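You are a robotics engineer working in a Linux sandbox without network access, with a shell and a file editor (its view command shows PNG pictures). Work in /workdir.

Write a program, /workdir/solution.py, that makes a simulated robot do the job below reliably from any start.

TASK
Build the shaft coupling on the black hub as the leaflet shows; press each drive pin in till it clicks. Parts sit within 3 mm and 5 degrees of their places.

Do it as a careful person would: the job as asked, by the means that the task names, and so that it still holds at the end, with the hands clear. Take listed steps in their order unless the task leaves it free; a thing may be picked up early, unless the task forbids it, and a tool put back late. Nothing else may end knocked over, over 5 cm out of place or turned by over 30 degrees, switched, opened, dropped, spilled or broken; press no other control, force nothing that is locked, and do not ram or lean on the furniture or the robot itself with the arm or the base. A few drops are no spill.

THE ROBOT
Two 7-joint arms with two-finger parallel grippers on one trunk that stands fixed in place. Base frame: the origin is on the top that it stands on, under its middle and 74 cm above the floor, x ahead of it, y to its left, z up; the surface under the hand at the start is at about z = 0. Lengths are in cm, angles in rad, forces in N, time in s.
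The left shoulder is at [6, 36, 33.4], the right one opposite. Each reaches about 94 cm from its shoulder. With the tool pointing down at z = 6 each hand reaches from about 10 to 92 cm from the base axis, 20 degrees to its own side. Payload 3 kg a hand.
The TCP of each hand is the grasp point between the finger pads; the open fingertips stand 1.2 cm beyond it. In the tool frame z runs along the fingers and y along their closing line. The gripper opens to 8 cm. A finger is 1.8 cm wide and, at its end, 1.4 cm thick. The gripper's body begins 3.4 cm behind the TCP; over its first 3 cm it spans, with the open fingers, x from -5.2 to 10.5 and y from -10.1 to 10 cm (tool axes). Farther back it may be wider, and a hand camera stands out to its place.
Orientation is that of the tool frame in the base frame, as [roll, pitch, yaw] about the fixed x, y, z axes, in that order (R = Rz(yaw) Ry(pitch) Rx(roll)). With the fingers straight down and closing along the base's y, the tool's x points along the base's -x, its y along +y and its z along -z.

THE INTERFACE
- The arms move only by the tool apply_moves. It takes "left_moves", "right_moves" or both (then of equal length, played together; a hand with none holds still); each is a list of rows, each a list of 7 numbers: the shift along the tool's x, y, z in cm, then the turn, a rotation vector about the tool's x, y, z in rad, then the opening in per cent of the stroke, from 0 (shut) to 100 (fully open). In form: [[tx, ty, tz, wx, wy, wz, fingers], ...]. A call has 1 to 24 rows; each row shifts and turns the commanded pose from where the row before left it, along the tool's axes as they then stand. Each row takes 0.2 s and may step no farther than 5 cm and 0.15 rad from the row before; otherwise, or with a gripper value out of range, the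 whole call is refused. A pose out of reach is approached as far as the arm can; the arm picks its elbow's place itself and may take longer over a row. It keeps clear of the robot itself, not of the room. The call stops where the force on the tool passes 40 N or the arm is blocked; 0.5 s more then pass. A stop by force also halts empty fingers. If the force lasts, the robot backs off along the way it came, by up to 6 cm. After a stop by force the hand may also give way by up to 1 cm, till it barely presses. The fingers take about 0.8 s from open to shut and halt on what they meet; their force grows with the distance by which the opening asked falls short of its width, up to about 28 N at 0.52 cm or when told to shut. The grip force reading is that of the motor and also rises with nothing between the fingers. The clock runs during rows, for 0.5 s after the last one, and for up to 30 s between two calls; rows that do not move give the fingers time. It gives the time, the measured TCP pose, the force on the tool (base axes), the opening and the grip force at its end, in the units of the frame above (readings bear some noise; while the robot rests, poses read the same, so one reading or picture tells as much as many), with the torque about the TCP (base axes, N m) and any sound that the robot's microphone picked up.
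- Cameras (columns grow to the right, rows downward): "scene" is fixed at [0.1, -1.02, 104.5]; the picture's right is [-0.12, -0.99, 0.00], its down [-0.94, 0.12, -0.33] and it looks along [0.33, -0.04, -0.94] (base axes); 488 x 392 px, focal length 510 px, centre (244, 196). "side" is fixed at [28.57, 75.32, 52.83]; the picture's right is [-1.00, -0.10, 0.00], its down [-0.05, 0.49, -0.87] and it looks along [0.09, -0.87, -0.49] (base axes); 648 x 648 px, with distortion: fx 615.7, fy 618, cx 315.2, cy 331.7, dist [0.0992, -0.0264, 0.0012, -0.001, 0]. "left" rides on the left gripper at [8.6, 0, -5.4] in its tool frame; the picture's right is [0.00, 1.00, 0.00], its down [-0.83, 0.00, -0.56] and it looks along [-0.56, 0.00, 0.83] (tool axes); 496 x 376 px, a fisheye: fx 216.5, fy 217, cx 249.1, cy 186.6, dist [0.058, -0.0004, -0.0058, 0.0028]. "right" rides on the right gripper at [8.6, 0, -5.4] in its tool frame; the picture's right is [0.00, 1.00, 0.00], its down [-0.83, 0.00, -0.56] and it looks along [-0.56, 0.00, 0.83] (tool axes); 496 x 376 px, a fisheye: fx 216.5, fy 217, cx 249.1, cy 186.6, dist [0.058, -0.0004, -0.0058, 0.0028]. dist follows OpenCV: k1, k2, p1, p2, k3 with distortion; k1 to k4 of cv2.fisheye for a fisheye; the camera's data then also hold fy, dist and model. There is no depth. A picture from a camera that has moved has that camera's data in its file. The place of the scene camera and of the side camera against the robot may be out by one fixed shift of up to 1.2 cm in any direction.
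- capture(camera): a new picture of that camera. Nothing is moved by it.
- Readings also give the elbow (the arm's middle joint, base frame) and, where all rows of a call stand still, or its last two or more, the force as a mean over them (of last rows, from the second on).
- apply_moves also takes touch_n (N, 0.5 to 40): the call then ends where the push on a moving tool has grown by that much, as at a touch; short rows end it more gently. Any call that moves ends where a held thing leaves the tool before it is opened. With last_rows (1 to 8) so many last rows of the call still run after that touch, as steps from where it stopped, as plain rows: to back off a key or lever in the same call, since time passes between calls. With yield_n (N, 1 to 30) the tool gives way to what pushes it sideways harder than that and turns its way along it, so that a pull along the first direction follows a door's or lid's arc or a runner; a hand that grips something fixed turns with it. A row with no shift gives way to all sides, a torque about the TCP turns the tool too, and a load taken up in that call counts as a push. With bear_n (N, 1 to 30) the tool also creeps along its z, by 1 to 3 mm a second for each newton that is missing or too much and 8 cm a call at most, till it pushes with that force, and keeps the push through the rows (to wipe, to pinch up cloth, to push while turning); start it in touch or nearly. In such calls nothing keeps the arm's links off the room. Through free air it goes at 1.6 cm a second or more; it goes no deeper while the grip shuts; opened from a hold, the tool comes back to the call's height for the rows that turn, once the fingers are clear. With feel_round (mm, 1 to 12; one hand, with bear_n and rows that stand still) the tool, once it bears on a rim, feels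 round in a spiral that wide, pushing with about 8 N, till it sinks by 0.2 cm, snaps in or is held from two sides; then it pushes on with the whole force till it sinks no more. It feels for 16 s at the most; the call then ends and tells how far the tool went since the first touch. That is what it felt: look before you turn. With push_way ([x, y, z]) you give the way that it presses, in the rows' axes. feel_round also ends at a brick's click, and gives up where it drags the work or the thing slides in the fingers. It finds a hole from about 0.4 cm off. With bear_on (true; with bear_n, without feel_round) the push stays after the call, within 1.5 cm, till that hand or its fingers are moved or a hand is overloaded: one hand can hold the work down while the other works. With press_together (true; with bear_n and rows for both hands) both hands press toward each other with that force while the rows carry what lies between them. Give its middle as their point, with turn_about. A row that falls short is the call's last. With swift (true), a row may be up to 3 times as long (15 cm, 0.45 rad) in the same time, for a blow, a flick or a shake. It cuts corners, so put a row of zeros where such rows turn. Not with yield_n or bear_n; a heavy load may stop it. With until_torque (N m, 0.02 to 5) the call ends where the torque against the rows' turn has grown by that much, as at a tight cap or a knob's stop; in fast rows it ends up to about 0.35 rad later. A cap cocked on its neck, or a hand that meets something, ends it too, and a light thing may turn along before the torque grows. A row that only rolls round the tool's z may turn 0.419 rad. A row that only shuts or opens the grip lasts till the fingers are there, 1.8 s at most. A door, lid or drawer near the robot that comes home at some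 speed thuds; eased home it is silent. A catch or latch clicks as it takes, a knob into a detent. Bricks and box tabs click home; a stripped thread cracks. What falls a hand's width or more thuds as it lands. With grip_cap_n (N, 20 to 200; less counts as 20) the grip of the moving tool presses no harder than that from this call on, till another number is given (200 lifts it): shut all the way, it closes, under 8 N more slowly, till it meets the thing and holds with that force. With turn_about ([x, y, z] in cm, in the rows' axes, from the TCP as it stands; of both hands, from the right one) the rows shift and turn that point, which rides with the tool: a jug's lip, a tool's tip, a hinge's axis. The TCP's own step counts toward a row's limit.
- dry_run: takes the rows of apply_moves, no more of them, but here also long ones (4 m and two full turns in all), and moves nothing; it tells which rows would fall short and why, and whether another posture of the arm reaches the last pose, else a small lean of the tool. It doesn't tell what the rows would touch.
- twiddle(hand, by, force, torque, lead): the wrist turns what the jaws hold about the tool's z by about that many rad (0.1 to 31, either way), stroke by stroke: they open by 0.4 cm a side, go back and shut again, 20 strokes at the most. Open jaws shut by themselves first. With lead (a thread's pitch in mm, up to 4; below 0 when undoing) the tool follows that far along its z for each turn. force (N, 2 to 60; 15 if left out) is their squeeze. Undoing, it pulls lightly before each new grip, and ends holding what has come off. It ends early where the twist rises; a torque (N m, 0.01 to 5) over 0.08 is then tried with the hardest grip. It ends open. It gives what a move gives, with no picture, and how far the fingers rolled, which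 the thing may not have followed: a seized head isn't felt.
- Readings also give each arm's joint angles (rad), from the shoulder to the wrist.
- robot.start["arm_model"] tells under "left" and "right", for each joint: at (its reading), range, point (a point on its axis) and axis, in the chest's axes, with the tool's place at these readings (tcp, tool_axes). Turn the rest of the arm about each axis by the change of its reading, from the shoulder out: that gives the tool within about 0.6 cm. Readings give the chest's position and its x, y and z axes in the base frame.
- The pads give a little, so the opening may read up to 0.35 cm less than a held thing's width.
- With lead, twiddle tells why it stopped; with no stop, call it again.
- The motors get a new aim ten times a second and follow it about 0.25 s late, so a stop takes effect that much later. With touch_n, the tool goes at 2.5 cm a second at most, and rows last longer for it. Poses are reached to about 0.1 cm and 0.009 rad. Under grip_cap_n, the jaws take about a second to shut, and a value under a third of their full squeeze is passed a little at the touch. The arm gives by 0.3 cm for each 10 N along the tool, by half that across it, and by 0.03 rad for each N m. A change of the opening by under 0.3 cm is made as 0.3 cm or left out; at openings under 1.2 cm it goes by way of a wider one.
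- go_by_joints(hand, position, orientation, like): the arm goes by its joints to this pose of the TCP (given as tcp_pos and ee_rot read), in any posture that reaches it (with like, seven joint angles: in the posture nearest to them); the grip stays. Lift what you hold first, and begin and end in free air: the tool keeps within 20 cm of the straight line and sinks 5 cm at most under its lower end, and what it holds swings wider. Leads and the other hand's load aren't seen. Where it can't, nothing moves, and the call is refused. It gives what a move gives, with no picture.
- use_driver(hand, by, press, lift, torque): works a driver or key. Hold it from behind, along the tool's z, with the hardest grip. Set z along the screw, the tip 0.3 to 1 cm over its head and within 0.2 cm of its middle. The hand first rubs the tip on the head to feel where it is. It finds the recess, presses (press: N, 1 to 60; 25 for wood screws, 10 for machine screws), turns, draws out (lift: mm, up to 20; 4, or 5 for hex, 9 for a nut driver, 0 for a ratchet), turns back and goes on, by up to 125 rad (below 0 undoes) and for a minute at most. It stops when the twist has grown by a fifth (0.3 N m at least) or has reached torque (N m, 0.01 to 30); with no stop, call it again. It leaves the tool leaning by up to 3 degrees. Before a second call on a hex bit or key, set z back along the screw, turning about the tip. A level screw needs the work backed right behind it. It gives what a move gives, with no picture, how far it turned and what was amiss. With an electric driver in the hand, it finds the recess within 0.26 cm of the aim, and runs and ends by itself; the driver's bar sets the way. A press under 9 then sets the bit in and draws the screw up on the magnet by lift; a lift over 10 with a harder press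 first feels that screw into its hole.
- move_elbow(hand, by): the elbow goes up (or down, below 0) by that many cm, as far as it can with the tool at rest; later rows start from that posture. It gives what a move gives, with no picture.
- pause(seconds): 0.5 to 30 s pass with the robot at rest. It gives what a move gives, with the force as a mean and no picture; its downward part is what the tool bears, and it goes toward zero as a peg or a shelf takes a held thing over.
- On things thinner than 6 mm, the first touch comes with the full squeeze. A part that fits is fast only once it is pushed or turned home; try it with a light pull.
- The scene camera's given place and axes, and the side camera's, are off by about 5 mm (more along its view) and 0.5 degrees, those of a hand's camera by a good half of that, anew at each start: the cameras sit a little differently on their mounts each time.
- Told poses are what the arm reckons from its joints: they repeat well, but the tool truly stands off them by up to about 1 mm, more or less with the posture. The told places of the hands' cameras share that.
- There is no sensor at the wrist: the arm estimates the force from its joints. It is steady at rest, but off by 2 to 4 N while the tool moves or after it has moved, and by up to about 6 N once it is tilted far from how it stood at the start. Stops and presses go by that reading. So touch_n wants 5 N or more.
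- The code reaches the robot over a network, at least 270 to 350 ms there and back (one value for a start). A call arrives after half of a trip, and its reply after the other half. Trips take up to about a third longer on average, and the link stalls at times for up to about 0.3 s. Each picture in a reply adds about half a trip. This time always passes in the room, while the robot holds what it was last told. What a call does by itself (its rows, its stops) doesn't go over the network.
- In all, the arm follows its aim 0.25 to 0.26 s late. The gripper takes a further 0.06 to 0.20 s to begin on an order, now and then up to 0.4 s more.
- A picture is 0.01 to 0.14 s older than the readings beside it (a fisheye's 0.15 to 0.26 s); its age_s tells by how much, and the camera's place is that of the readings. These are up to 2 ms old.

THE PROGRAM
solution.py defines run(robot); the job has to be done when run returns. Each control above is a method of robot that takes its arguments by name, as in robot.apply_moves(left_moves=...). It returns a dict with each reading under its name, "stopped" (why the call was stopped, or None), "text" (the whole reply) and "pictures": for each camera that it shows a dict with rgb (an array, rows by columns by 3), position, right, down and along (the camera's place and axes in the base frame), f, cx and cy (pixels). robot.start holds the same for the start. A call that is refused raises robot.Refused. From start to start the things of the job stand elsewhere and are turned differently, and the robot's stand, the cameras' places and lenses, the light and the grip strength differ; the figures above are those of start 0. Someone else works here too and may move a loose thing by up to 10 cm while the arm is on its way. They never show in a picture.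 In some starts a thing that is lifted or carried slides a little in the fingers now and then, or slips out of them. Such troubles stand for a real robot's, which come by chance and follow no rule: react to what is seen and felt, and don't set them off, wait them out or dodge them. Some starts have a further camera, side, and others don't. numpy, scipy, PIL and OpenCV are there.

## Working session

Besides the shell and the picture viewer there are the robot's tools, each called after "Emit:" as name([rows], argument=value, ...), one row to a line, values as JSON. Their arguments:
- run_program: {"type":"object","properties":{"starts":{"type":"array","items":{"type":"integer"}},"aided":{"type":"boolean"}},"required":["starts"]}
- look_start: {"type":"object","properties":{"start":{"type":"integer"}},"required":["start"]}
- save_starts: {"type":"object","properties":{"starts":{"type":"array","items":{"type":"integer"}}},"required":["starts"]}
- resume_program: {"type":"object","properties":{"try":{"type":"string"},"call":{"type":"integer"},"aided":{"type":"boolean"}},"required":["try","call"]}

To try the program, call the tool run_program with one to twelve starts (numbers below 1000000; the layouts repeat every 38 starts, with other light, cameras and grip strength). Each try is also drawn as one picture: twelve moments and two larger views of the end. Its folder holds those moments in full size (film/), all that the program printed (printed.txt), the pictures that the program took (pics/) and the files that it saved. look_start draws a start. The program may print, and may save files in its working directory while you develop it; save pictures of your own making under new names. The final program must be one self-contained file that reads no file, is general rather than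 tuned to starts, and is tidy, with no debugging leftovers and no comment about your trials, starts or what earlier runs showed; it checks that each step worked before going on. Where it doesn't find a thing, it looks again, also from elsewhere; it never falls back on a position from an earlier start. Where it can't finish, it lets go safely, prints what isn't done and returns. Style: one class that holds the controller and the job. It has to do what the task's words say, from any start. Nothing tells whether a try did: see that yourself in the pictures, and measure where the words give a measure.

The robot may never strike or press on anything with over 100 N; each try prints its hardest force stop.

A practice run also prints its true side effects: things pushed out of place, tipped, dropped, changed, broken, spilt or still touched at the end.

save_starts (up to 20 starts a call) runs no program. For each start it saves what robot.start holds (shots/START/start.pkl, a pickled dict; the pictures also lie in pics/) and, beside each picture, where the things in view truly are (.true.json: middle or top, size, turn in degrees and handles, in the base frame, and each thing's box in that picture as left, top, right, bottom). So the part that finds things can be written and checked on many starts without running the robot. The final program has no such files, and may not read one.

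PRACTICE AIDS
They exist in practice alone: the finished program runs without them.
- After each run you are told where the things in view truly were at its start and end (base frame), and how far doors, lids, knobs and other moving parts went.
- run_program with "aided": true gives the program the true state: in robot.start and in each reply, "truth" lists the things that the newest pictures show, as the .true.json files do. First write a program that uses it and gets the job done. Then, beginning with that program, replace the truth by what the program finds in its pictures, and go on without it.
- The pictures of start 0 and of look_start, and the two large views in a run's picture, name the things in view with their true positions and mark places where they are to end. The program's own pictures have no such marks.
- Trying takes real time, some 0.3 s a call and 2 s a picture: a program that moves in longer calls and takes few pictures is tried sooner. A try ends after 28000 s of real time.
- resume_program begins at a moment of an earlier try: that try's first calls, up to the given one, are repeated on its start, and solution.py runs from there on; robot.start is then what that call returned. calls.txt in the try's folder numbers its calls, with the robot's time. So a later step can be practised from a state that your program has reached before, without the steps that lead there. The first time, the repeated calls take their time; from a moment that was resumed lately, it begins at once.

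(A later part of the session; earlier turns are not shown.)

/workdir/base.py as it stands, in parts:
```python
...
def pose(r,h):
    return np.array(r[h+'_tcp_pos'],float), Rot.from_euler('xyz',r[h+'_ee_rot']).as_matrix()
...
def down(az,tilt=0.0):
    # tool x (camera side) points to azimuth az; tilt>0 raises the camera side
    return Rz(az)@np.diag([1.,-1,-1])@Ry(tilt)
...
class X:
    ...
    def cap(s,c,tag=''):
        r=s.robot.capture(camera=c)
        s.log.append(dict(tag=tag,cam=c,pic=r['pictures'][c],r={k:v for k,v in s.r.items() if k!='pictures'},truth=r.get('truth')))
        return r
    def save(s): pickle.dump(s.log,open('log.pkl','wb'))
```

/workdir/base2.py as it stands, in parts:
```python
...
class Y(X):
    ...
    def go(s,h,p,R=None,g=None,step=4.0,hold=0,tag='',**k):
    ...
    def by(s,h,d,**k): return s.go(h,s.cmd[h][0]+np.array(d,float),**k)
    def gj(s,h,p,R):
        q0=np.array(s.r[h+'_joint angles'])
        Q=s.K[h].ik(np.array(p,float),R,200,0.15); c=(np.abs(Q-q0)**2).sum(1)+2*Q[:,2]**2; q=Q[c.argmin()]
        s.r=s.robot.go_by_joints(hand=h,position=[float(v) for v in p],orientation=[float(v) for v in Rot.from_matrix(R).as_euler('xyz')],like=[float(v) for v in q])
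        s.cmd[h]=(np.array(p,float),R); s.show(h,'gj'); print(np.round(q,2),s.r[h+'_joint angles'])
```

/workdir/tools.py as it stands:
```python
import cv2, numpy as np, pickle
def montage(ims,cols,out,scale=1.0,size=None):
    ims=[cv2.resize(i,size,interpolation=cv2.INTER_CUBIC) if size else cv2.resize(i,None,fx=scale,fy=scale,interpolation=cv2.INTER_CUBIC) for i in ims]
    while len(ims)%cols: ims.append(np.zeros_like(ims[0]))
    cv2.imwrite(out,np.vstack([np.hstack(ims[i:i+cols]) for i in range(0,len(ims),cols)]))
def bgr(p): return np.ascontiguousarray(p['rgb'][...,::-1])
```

```bash
cd /workdir; sed -E 's/\] \[[^]]*\] F/] F/; s/ t [0-9.]+ \[\]//' runs/006_start0/printed.txt | cut -c1-110 | grep -v "^\[" | awk 'NR<100' | grep -v "8\.4[0-9]\]\|9\.1[0-9]\]\|gj";  python3 -c "
from tools import *
L=pickle.load(open('runs/006_start0/log.pkl','rb'))
montage([bgr(L[t]['pic'])[150:330,160:340] for t in [0,1,6,7,8,9,14,15,16,17,22,23]],4,'v/a.png',size=(400,400))
"
```

```text
 l [44.18 10.52  1.75] err [-0.02  0.02 -0.05] F [-0.6, -1.0, 2.3] w 3.57 0.1
 l [44.17 10.52  1.31] err [-0.03  0.02  0.01] F [0.8, -0.3, 2.4] w 3.57 0.1
 l [44.17 10.52  1.32] err [-0.03  0.02  0.02] F [0.9, -0.4, 2.4] w 2.27 28.1
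   truth [44.2, 10.5, 0.4] 0
 l [44.22 10.54 13.29] err [ 0.02  0.04 -0.01] F [0.3, 0.9, 1.2] w 2.27 28.2
   truth [30.4, -4.5, 8.2] 0
OFF [-0.12875952 -0.21429183  0.        ]
 l [30.33 -4.72  7.95] err [0.07 0.07 0.1 ] F [1.3, 1.9, 4.5] w 2.27 28.3
 l [30.23 -4.72  7.48] err [-0.03  0.07  0.03] F [1.3, 0.1, 1.6] w 2.27 27.7
   truth [30.3, -4.7, 6.6] 9
 l [30.21 -4.78  8.36] err [-0.05  0.01 -0.09] F [-0.1, 0.6, 1.2] w 2.27 28.3
OFF [-0.08755647 -0.14571844  0.        ]
 l [30.31 -4.73  7.78] err [ 0.01 -0.01 -0.07] F [-0.1, -0.3, 2.6] w 2.27 28.0
 l [30.3  -4.73  7.39] err [ 0.   -0.01 -0.06] F [0.3, -1.1, 2.7] w 2.27 27.6
   truth [30.3, -4.7, 6.5] 9
 l [30.28 -4.72  8.33] err [-0.02 -0.   -0.12] F [-0.2, -0.8, 1.1] w 2.27 27.7
OFF [-0.05150381 -0.08571673  0.        ]
 l [30.3  -4.64  8.4 ] err [-0.04  0.02 -0.05] F [1.0, -1.0, 1.0] w 2.27 28.4
 l [30.28 -4.68  7.79] err [-0.06 -0.02 -0.06] F [0.3, -0.7, 1.3] w 2.27 27.7
 l [30.38 -4.66  7.36] err [ 0.04 -0.   -0.09] F [0.0, -0.4, 2.2] w 2.27 27.6
   truth [30.4, -4.6, 6.5] 9
 l [30.34 -4.63  8.34] err [ 0.    0.03 -0.11] F [0.5, -1.0, 0.9] w 2.27 28.1
OFF [-0.14571844  0.08755647  0.        ]
 l [30.27 -4.52  8.35] err [ 0.03 -0.04 -0.1 ] F [0.4, 0.2, 1.4] w 2.27 27.9
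 l [30.28 -4.55  7.71] err [ 0.04 -0.07 -0.14] F [1.1, -2.9, 2.9] w 2.27 28.4
 l [30.28 -4.56  7.38] err [ 0.04 -0.08 -0.07] F [0.9, -0.7, 3.2] w 2.27 28.2
   truth [30.3, -4.5, 6.5] 9
 l [30.2  -4.49  8.29] err [-0.04 -0.01 -0.16] F [-1.8, 0.3, 1.0] w 2.27 28.2
OFF [-0. -0.  0.]
 l [30.42 -4.53  8.28] err [ 0.03  0.04 -0.17] F [-0.6, -0.3, 1.6] w 2.27 27.8
 l [30.38 -4.59  7.68] err [-0.01 -0.02 -0.17] F [-0.7, -1.0, 1.5] w 2.27 28.2
 l [30.34 -4.59  7.37] err [-0.05 -0.02 -0.08] F [-0.6, -0.2, 3.8] w 2.27 28.5
   truth [30.4, -4.5, 6.5] 9
 l [30.42 -4.56  8.25] err [ 0.03  0.01 -0.2 ] F [0.8, 1.4, 2.2] w 2.27 28.0
6.45 l [30.39 -4.61  7.52] err [ 0.   -0.04 -0.23] F [0.2, -0.9, 1.0] w 2.27 27.7
6.05 l [30.39 -4.64  7.33] err [ 0.   -0.07 -0.02] F [-0.9, -1.3, 5.7] w 2.27 28.0
5.65 l [30.44 -4.71  7.16] err [ 0.05 -0.14  0.21] F [-1.6, 0.5, 11.7] w 2.27 28.1
5.25 l [30.35 -4.69  6.55] err [-0.04 -0.12  0.  ] F [-1.2, -2.6, 4.1] w 2.27 28.0
4.85 l [30.37 -4.68  6.16] err [-0.02 -0.11  0.01] F [-2.0, -2.8, 6.0] w 2.27 27.7
4.45 l [30.37 -4.65  5.74] err [-0.02 -0.08 -0.01] F [-1.5, -3.5, 6.3] w 2.27 27.8
4.05 l [30.35 -4.64  5.36] err [-0.04 -0.07  0.01] F [-1.1, -3.5, 5.2] w 2.27 28.2
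3.65 l [30.38 -4.59  5.05] err [-0.01 -0.02  0.1 ] F [-1.8, -0.5, 8.9] w 2.27 28.2
 l [30.38 -4.59  5.05] err [-0.01 -0.02  0.1 ] F [-1.6, -0.8, 8.9] w 2.27 27.8
 l [30.37 -4.58  5.05] err [-0.02 -0.01  0.1 ] F [-0.1, -0.9, 2.5] w 3.28 0.2
 l [30.42 -4.48 12.86] err [ 0.03  0.09 -0.09] F [0.5, -0.9, 1.6] w 3.28 0.0
   truth [30.4, -4.6, 4.2] 0
 l [ 49.85 -15.89   2.59] err [0.05 0.01 0.09] F [0.0, 0.0, 1.5] w 3.86 0.1
 l [ 49.81 -15.89   1.98] err [ 0.01  0.01 -0.02] F [0.5, -0.5, 2.3] w 3.86 0.0
 l [ 49.81 -15.89   1.99] err [ 0.01  0.01 -0.01] F [0.3, -0.6, 2.3] w 1.89 27.6
   truth [49.8, -15.9, 1.0] 1
 l [ 49.79 -15.89  13.97] err [-0.01  0.01 -0.03] F [0.1, 0.2, 1.6] w 1.89 28.0
 l [30.38 -4.57  9.79] err [-0.01  0.   -0.06] F [0.0, -0.9, 1.4] w 1.89 27.6
   truth [30.4, -4.6, 8.9] 0
OFF [-0.12875952 -0.21429183  0.        ]
 l [30.29 -4.82  8.77] err [ 0.03 -0.03  0.22] F [-1.8, -1.6, 5.4] w 1.89 27.8
 l [30.31 -4.86  8.76] err [ 0.05 -0.07  0.61] F [-3.2, 1.0, 16.4] w 1.89 28.3
   truth [30.3, -4.9, 7.8] 0
OFF [-0.08755647 -0.14571844  0.        ]
 l [30.28 -4.75  8.71] err [-0.02 -0.03  0.16] F [-2.0, 0.9, 8.2] w 1.87 28.3
   truth [30.3, -4.8, 7.8] 1
 l [30.3  -4.74  9.07] err [ 0.   -0.02 -0.08] F [-0.9, -0.5, 1.3] w 1.89 28.2
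OFF [-0.05150381 -0.08571673  0.        ]
 l [30.3  -4.64  9.05] err [-0.04  0.02 -0.1 ] F [-1.4, -0.2, 0.4] w 1.89 28.3
 l [30.34 -4.7   8.67] err [ 0.   -0.04  0.12] F [-0.1, 0.7, 7.9] w 1.87 27.5
   truth [30.3, -4.7, 7.7] 1
 l [30.34 -4.65  9.02] err [ 0.    0.01 -0.13] F [0.4, -0.1, 1.7] w 1.89 27.8
OFF [-0.14571844  0.08755647  0.        ]
 l [30.24 -4.55  9.02] err [-0.   -0.07 -0.13] F [0.4, 0.0, 1.6] w 1.89 28.4
 l [30.29 -4.55  8.76] err [ 0.05 -0.07  0.21] F [-1.6, 1.4, 10.1] w 1.89 28.0
   truth [30.3, -4.6, 7.8] 1
 l [30.22 -4.48  8.99] err [-0.02  0.   -0.16] F [-0.8, 0.8, 0.5] w 1.89 28.3
OFF [-0. -0.  0.]
 l [30.42 -4.59  9.02] err [ 0.03 -0.02 -0.13] F [-0.3, 1.0, 1.0] w 1.89 27.8
 l [30.43 -4.62  8.52] err [ 0.04 -0.05 -0.03] F [-1.1, 0.1, 6.0] w 2.37 28.7
 l [30.44 -4.58  7.98] err [ 0.05 -0.01 -0.17] F [0.2, -0.3, 1.2] w 2.48 28.4
   truth [30.4, -4.6, 7.0] 1
 l [30.34 -4.54  9.  ] err [-0.05  0.03 -0.15] F [-0.4, -1.1, 1.0] w 2.48 28.4
6.45 l [30.41 -4.57  8.31] err [ 0.02  0.   -0.14] F [-0.5, 0.7, 1.1] w 2.48 27.9
6.05 l [30.38 -4.59  7.91] err [-0.01 -0.02 -0.14] F [1.2, 0.1, 0.7] w 2.48 28.0
5.65 l [30.38 -4.58  7.5 ] err [-0.01 -0.01 -0.15] F [-0.9, -1.1, 1.3] w 2.48 27.9
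5.25 l [30.39 -4.6   7.1 ] err [ 0.   -0.03 -0.15] F [-0.1, 0.1, 1.8] w 2.48 28.1
4.85 l [30.39 -4.56  6.75] err [ 0.    0.01 -0.1 ] F [-0.2, 0.8, 0.9] w 2.48 27.9
4.45 l [30.42 -4.59  6.59] err [ 0.03 -0.02  0.14] F [-0.3, 3.1, 6.7] w 2.48 27.8
 l [30.42 -4.6   6.59] err [ 0.03 -0.03  0.14] F [-0.3, 3.0, 6.7] w 2.48 27.2
 l [30.42 -4.6   6.59] err [ 0.03 -0.03  0.14] F [0.8, 0.5, 1.0] w 3.49 0.0
 l [30.35 -4.5  14.35] err [-0.04  0.07 -0.1 ] F [-0.7, -0.5, 2.8] w 3.49 0.0
   truth [30.4, -4.6, 5.6] 0
```

View /workdir/v/a.png

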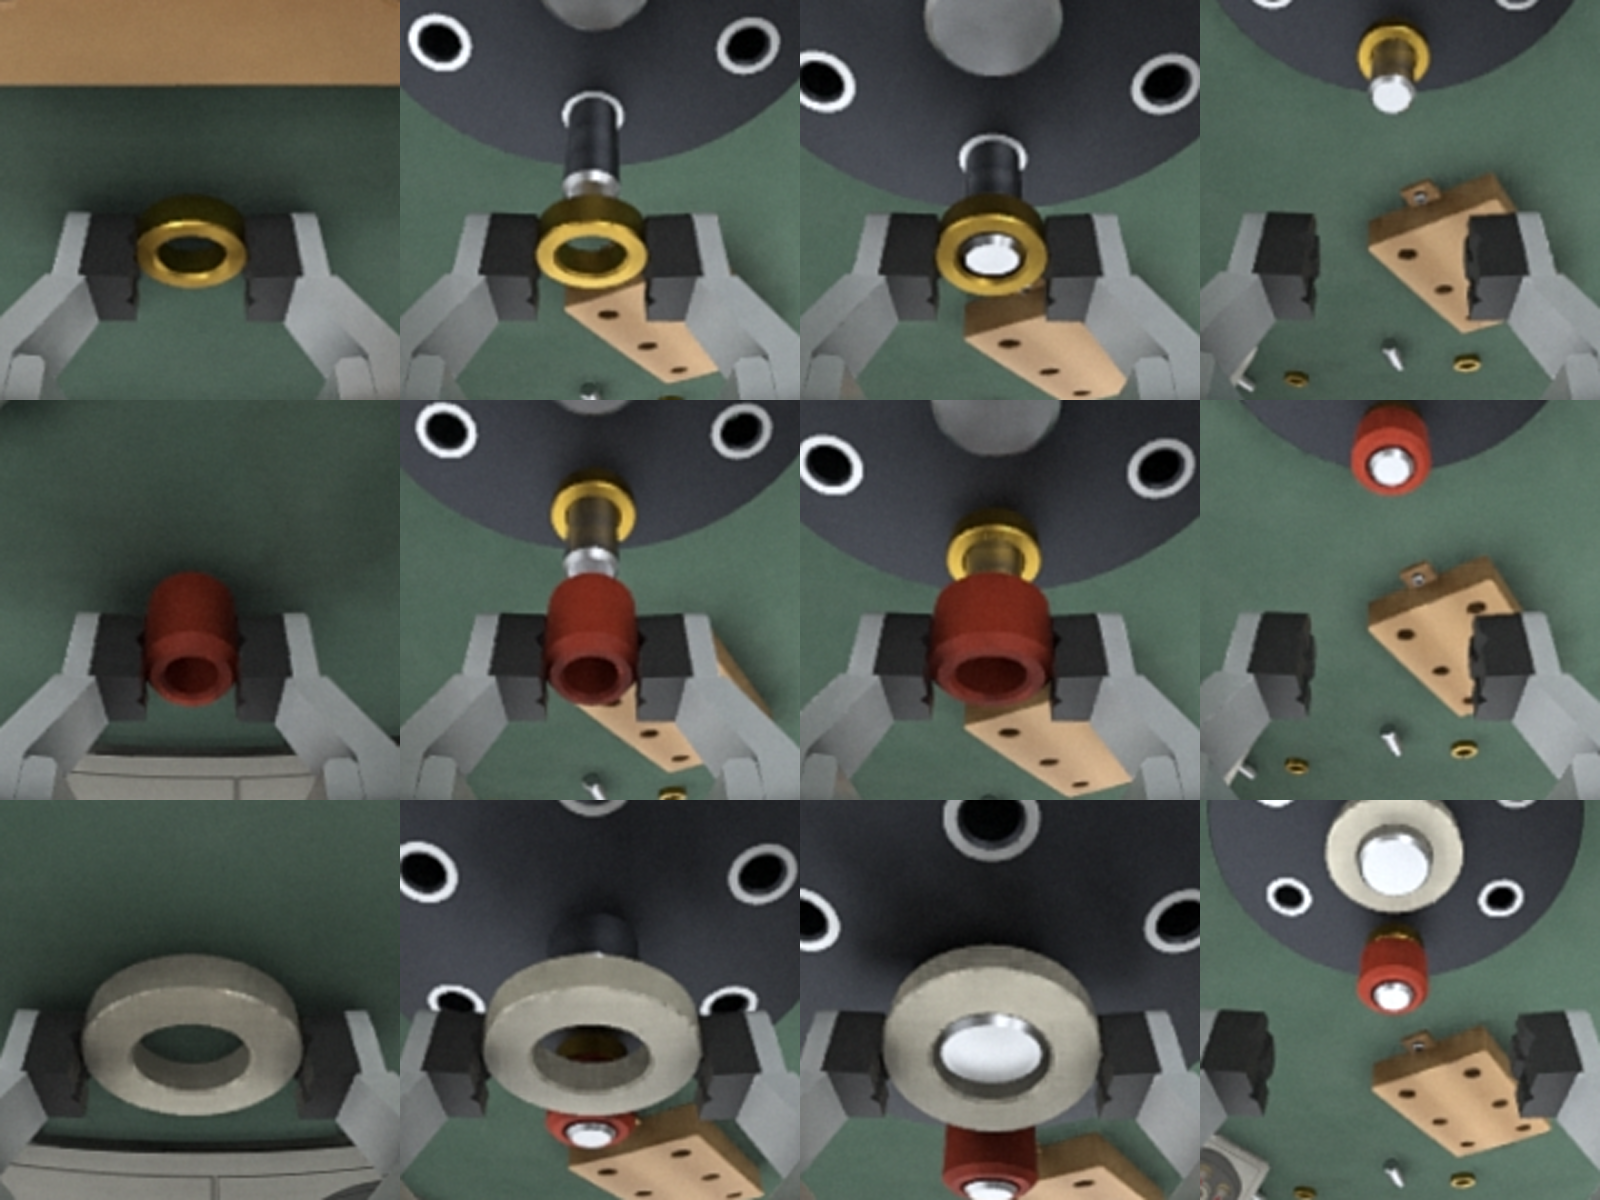

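```bash
cd /workdir; cat base.py kin.py base2.py > solution.py; cat >> solution.py <<'E'
def run(robot):
    x=Y(robot); x.show=lambda *a:None
    import builtins
    T0=x.cap('scene')['truth']
    def cur(): return x.r['truth']
    def find(n,p):
        T=[t for t in cur() if t['name']==n]
        return min(T,key=lambda t:np.linalg.norm(np.array(t['centre'])-p)) if T else None
    state={'T':T0}
    def check(h,tag,n=None):
        p,R=pose(x.r,h)
        ex=[l for l in x.r['text'].split('\n') if not l.startswith(('left_','right_','chest','time','left joints','right joints','stops so'))]
        s=''
        if n:
            t=find(n,p); s=(np.round(R.T@(np.array(t['centre'])-p),2).tolist(),t['tilt'])
        for t in state['T']:
            u=find(t['name'],np.array(t['centre']))
            if t['name']!=n and u and np.linalg.norm(np.array(u['centre'])-t['centre'])>0.3: print('   MOVED',t['name'],t['centre'],u['centre'],t['yaw'],u['yaw'])
        state['T']=cur()
        print('>',tag,x.r['time_s'],s,x.r[h+'_width'],x.r[h+'_grip_force'],ex)
    cnt=0
    for n,zg,g0 in (('rubber buffer',2.0,50),('brass collar',1.3,48)):
      for t in [t for t in T0 if t['name']==n]:
        c=np.array(t['centre']); h='right' if c[1]<8 else 'left'; o='left' if h=='right' else 'right'
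        sh=np.array([6,-36 if h=='right' else 36]); 
        if not(33<np.linalg.norm(c[:2]-sh)<70) or c[0]>50 or c[0]<17: continue
        if any(np.linalg.norm(np.array(u['centre'])[:2]-c[:2])<(13 if 'hub' in u['name'] else 4.5) for u in T0 if u is not t): continue
        s=1 if o=='left' else -1
        x.gj(o,[35,55*s,35],down(pi+s*0.5))
        c[2]=0; R=down(pi); cnt+=1
        g=0 if n!='rubber buffer' or cnt%2 else 30
        print('> PART',n,c,g)
        x.gj(h,c+[0,0,25],R); check(h,'high'); x.go(h,c+[0,0,8],g=g0); check(h,'hover'); x.go(h,c+[0,0,zg+1.5]); check(h,'near')
        u=find(n,c)
        if np.linalg.norm(np.array(u['centre'])[:2]-c[:2])>0.3: print('> target gone',u['centre']); x.by(h,[0,0,20]); continue
        x.go(h,c+[0,0,zg],step=.3); x.by(h,[0,0,0],g=g,hold=3); check(h,'shut',n); x.cap(h,'shut')
        x.by(h,[0,0,3]); check(h,'up3',n)
        x.by(h,[0,0,7]); check(h,'up10',n)
        x.by(h,[6,6*s,0]); check(h,'side',n)
        x.by(h,[0,0,0],hold=20); check(h,'wait',n)
        x.gj(h,c+[3,0,15],down(pi+.8)); check(h,'gj',n)
        x.gj(h,c+[0,0,12],R); check(h,'gj',n)
        x.go(h,c+[0,0,zg+1]); check(h,'down',n); x.cap(h,'down')
        x.go(h,c+[0,0,zg+.2],step=.2); x.by(h,[0,0,0],g=g0,hold=2); x.by(h,[0,0,20]); x.cap('scene'); check(h,'left')
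    x.save()
E
sed -i "s/s.show(h,'gj'); print(np.round(q,2),s.r\[h+'_joint angles'\])/s.show(h,'gj')/" solution.py base2.py
```

```text
(no output)
```

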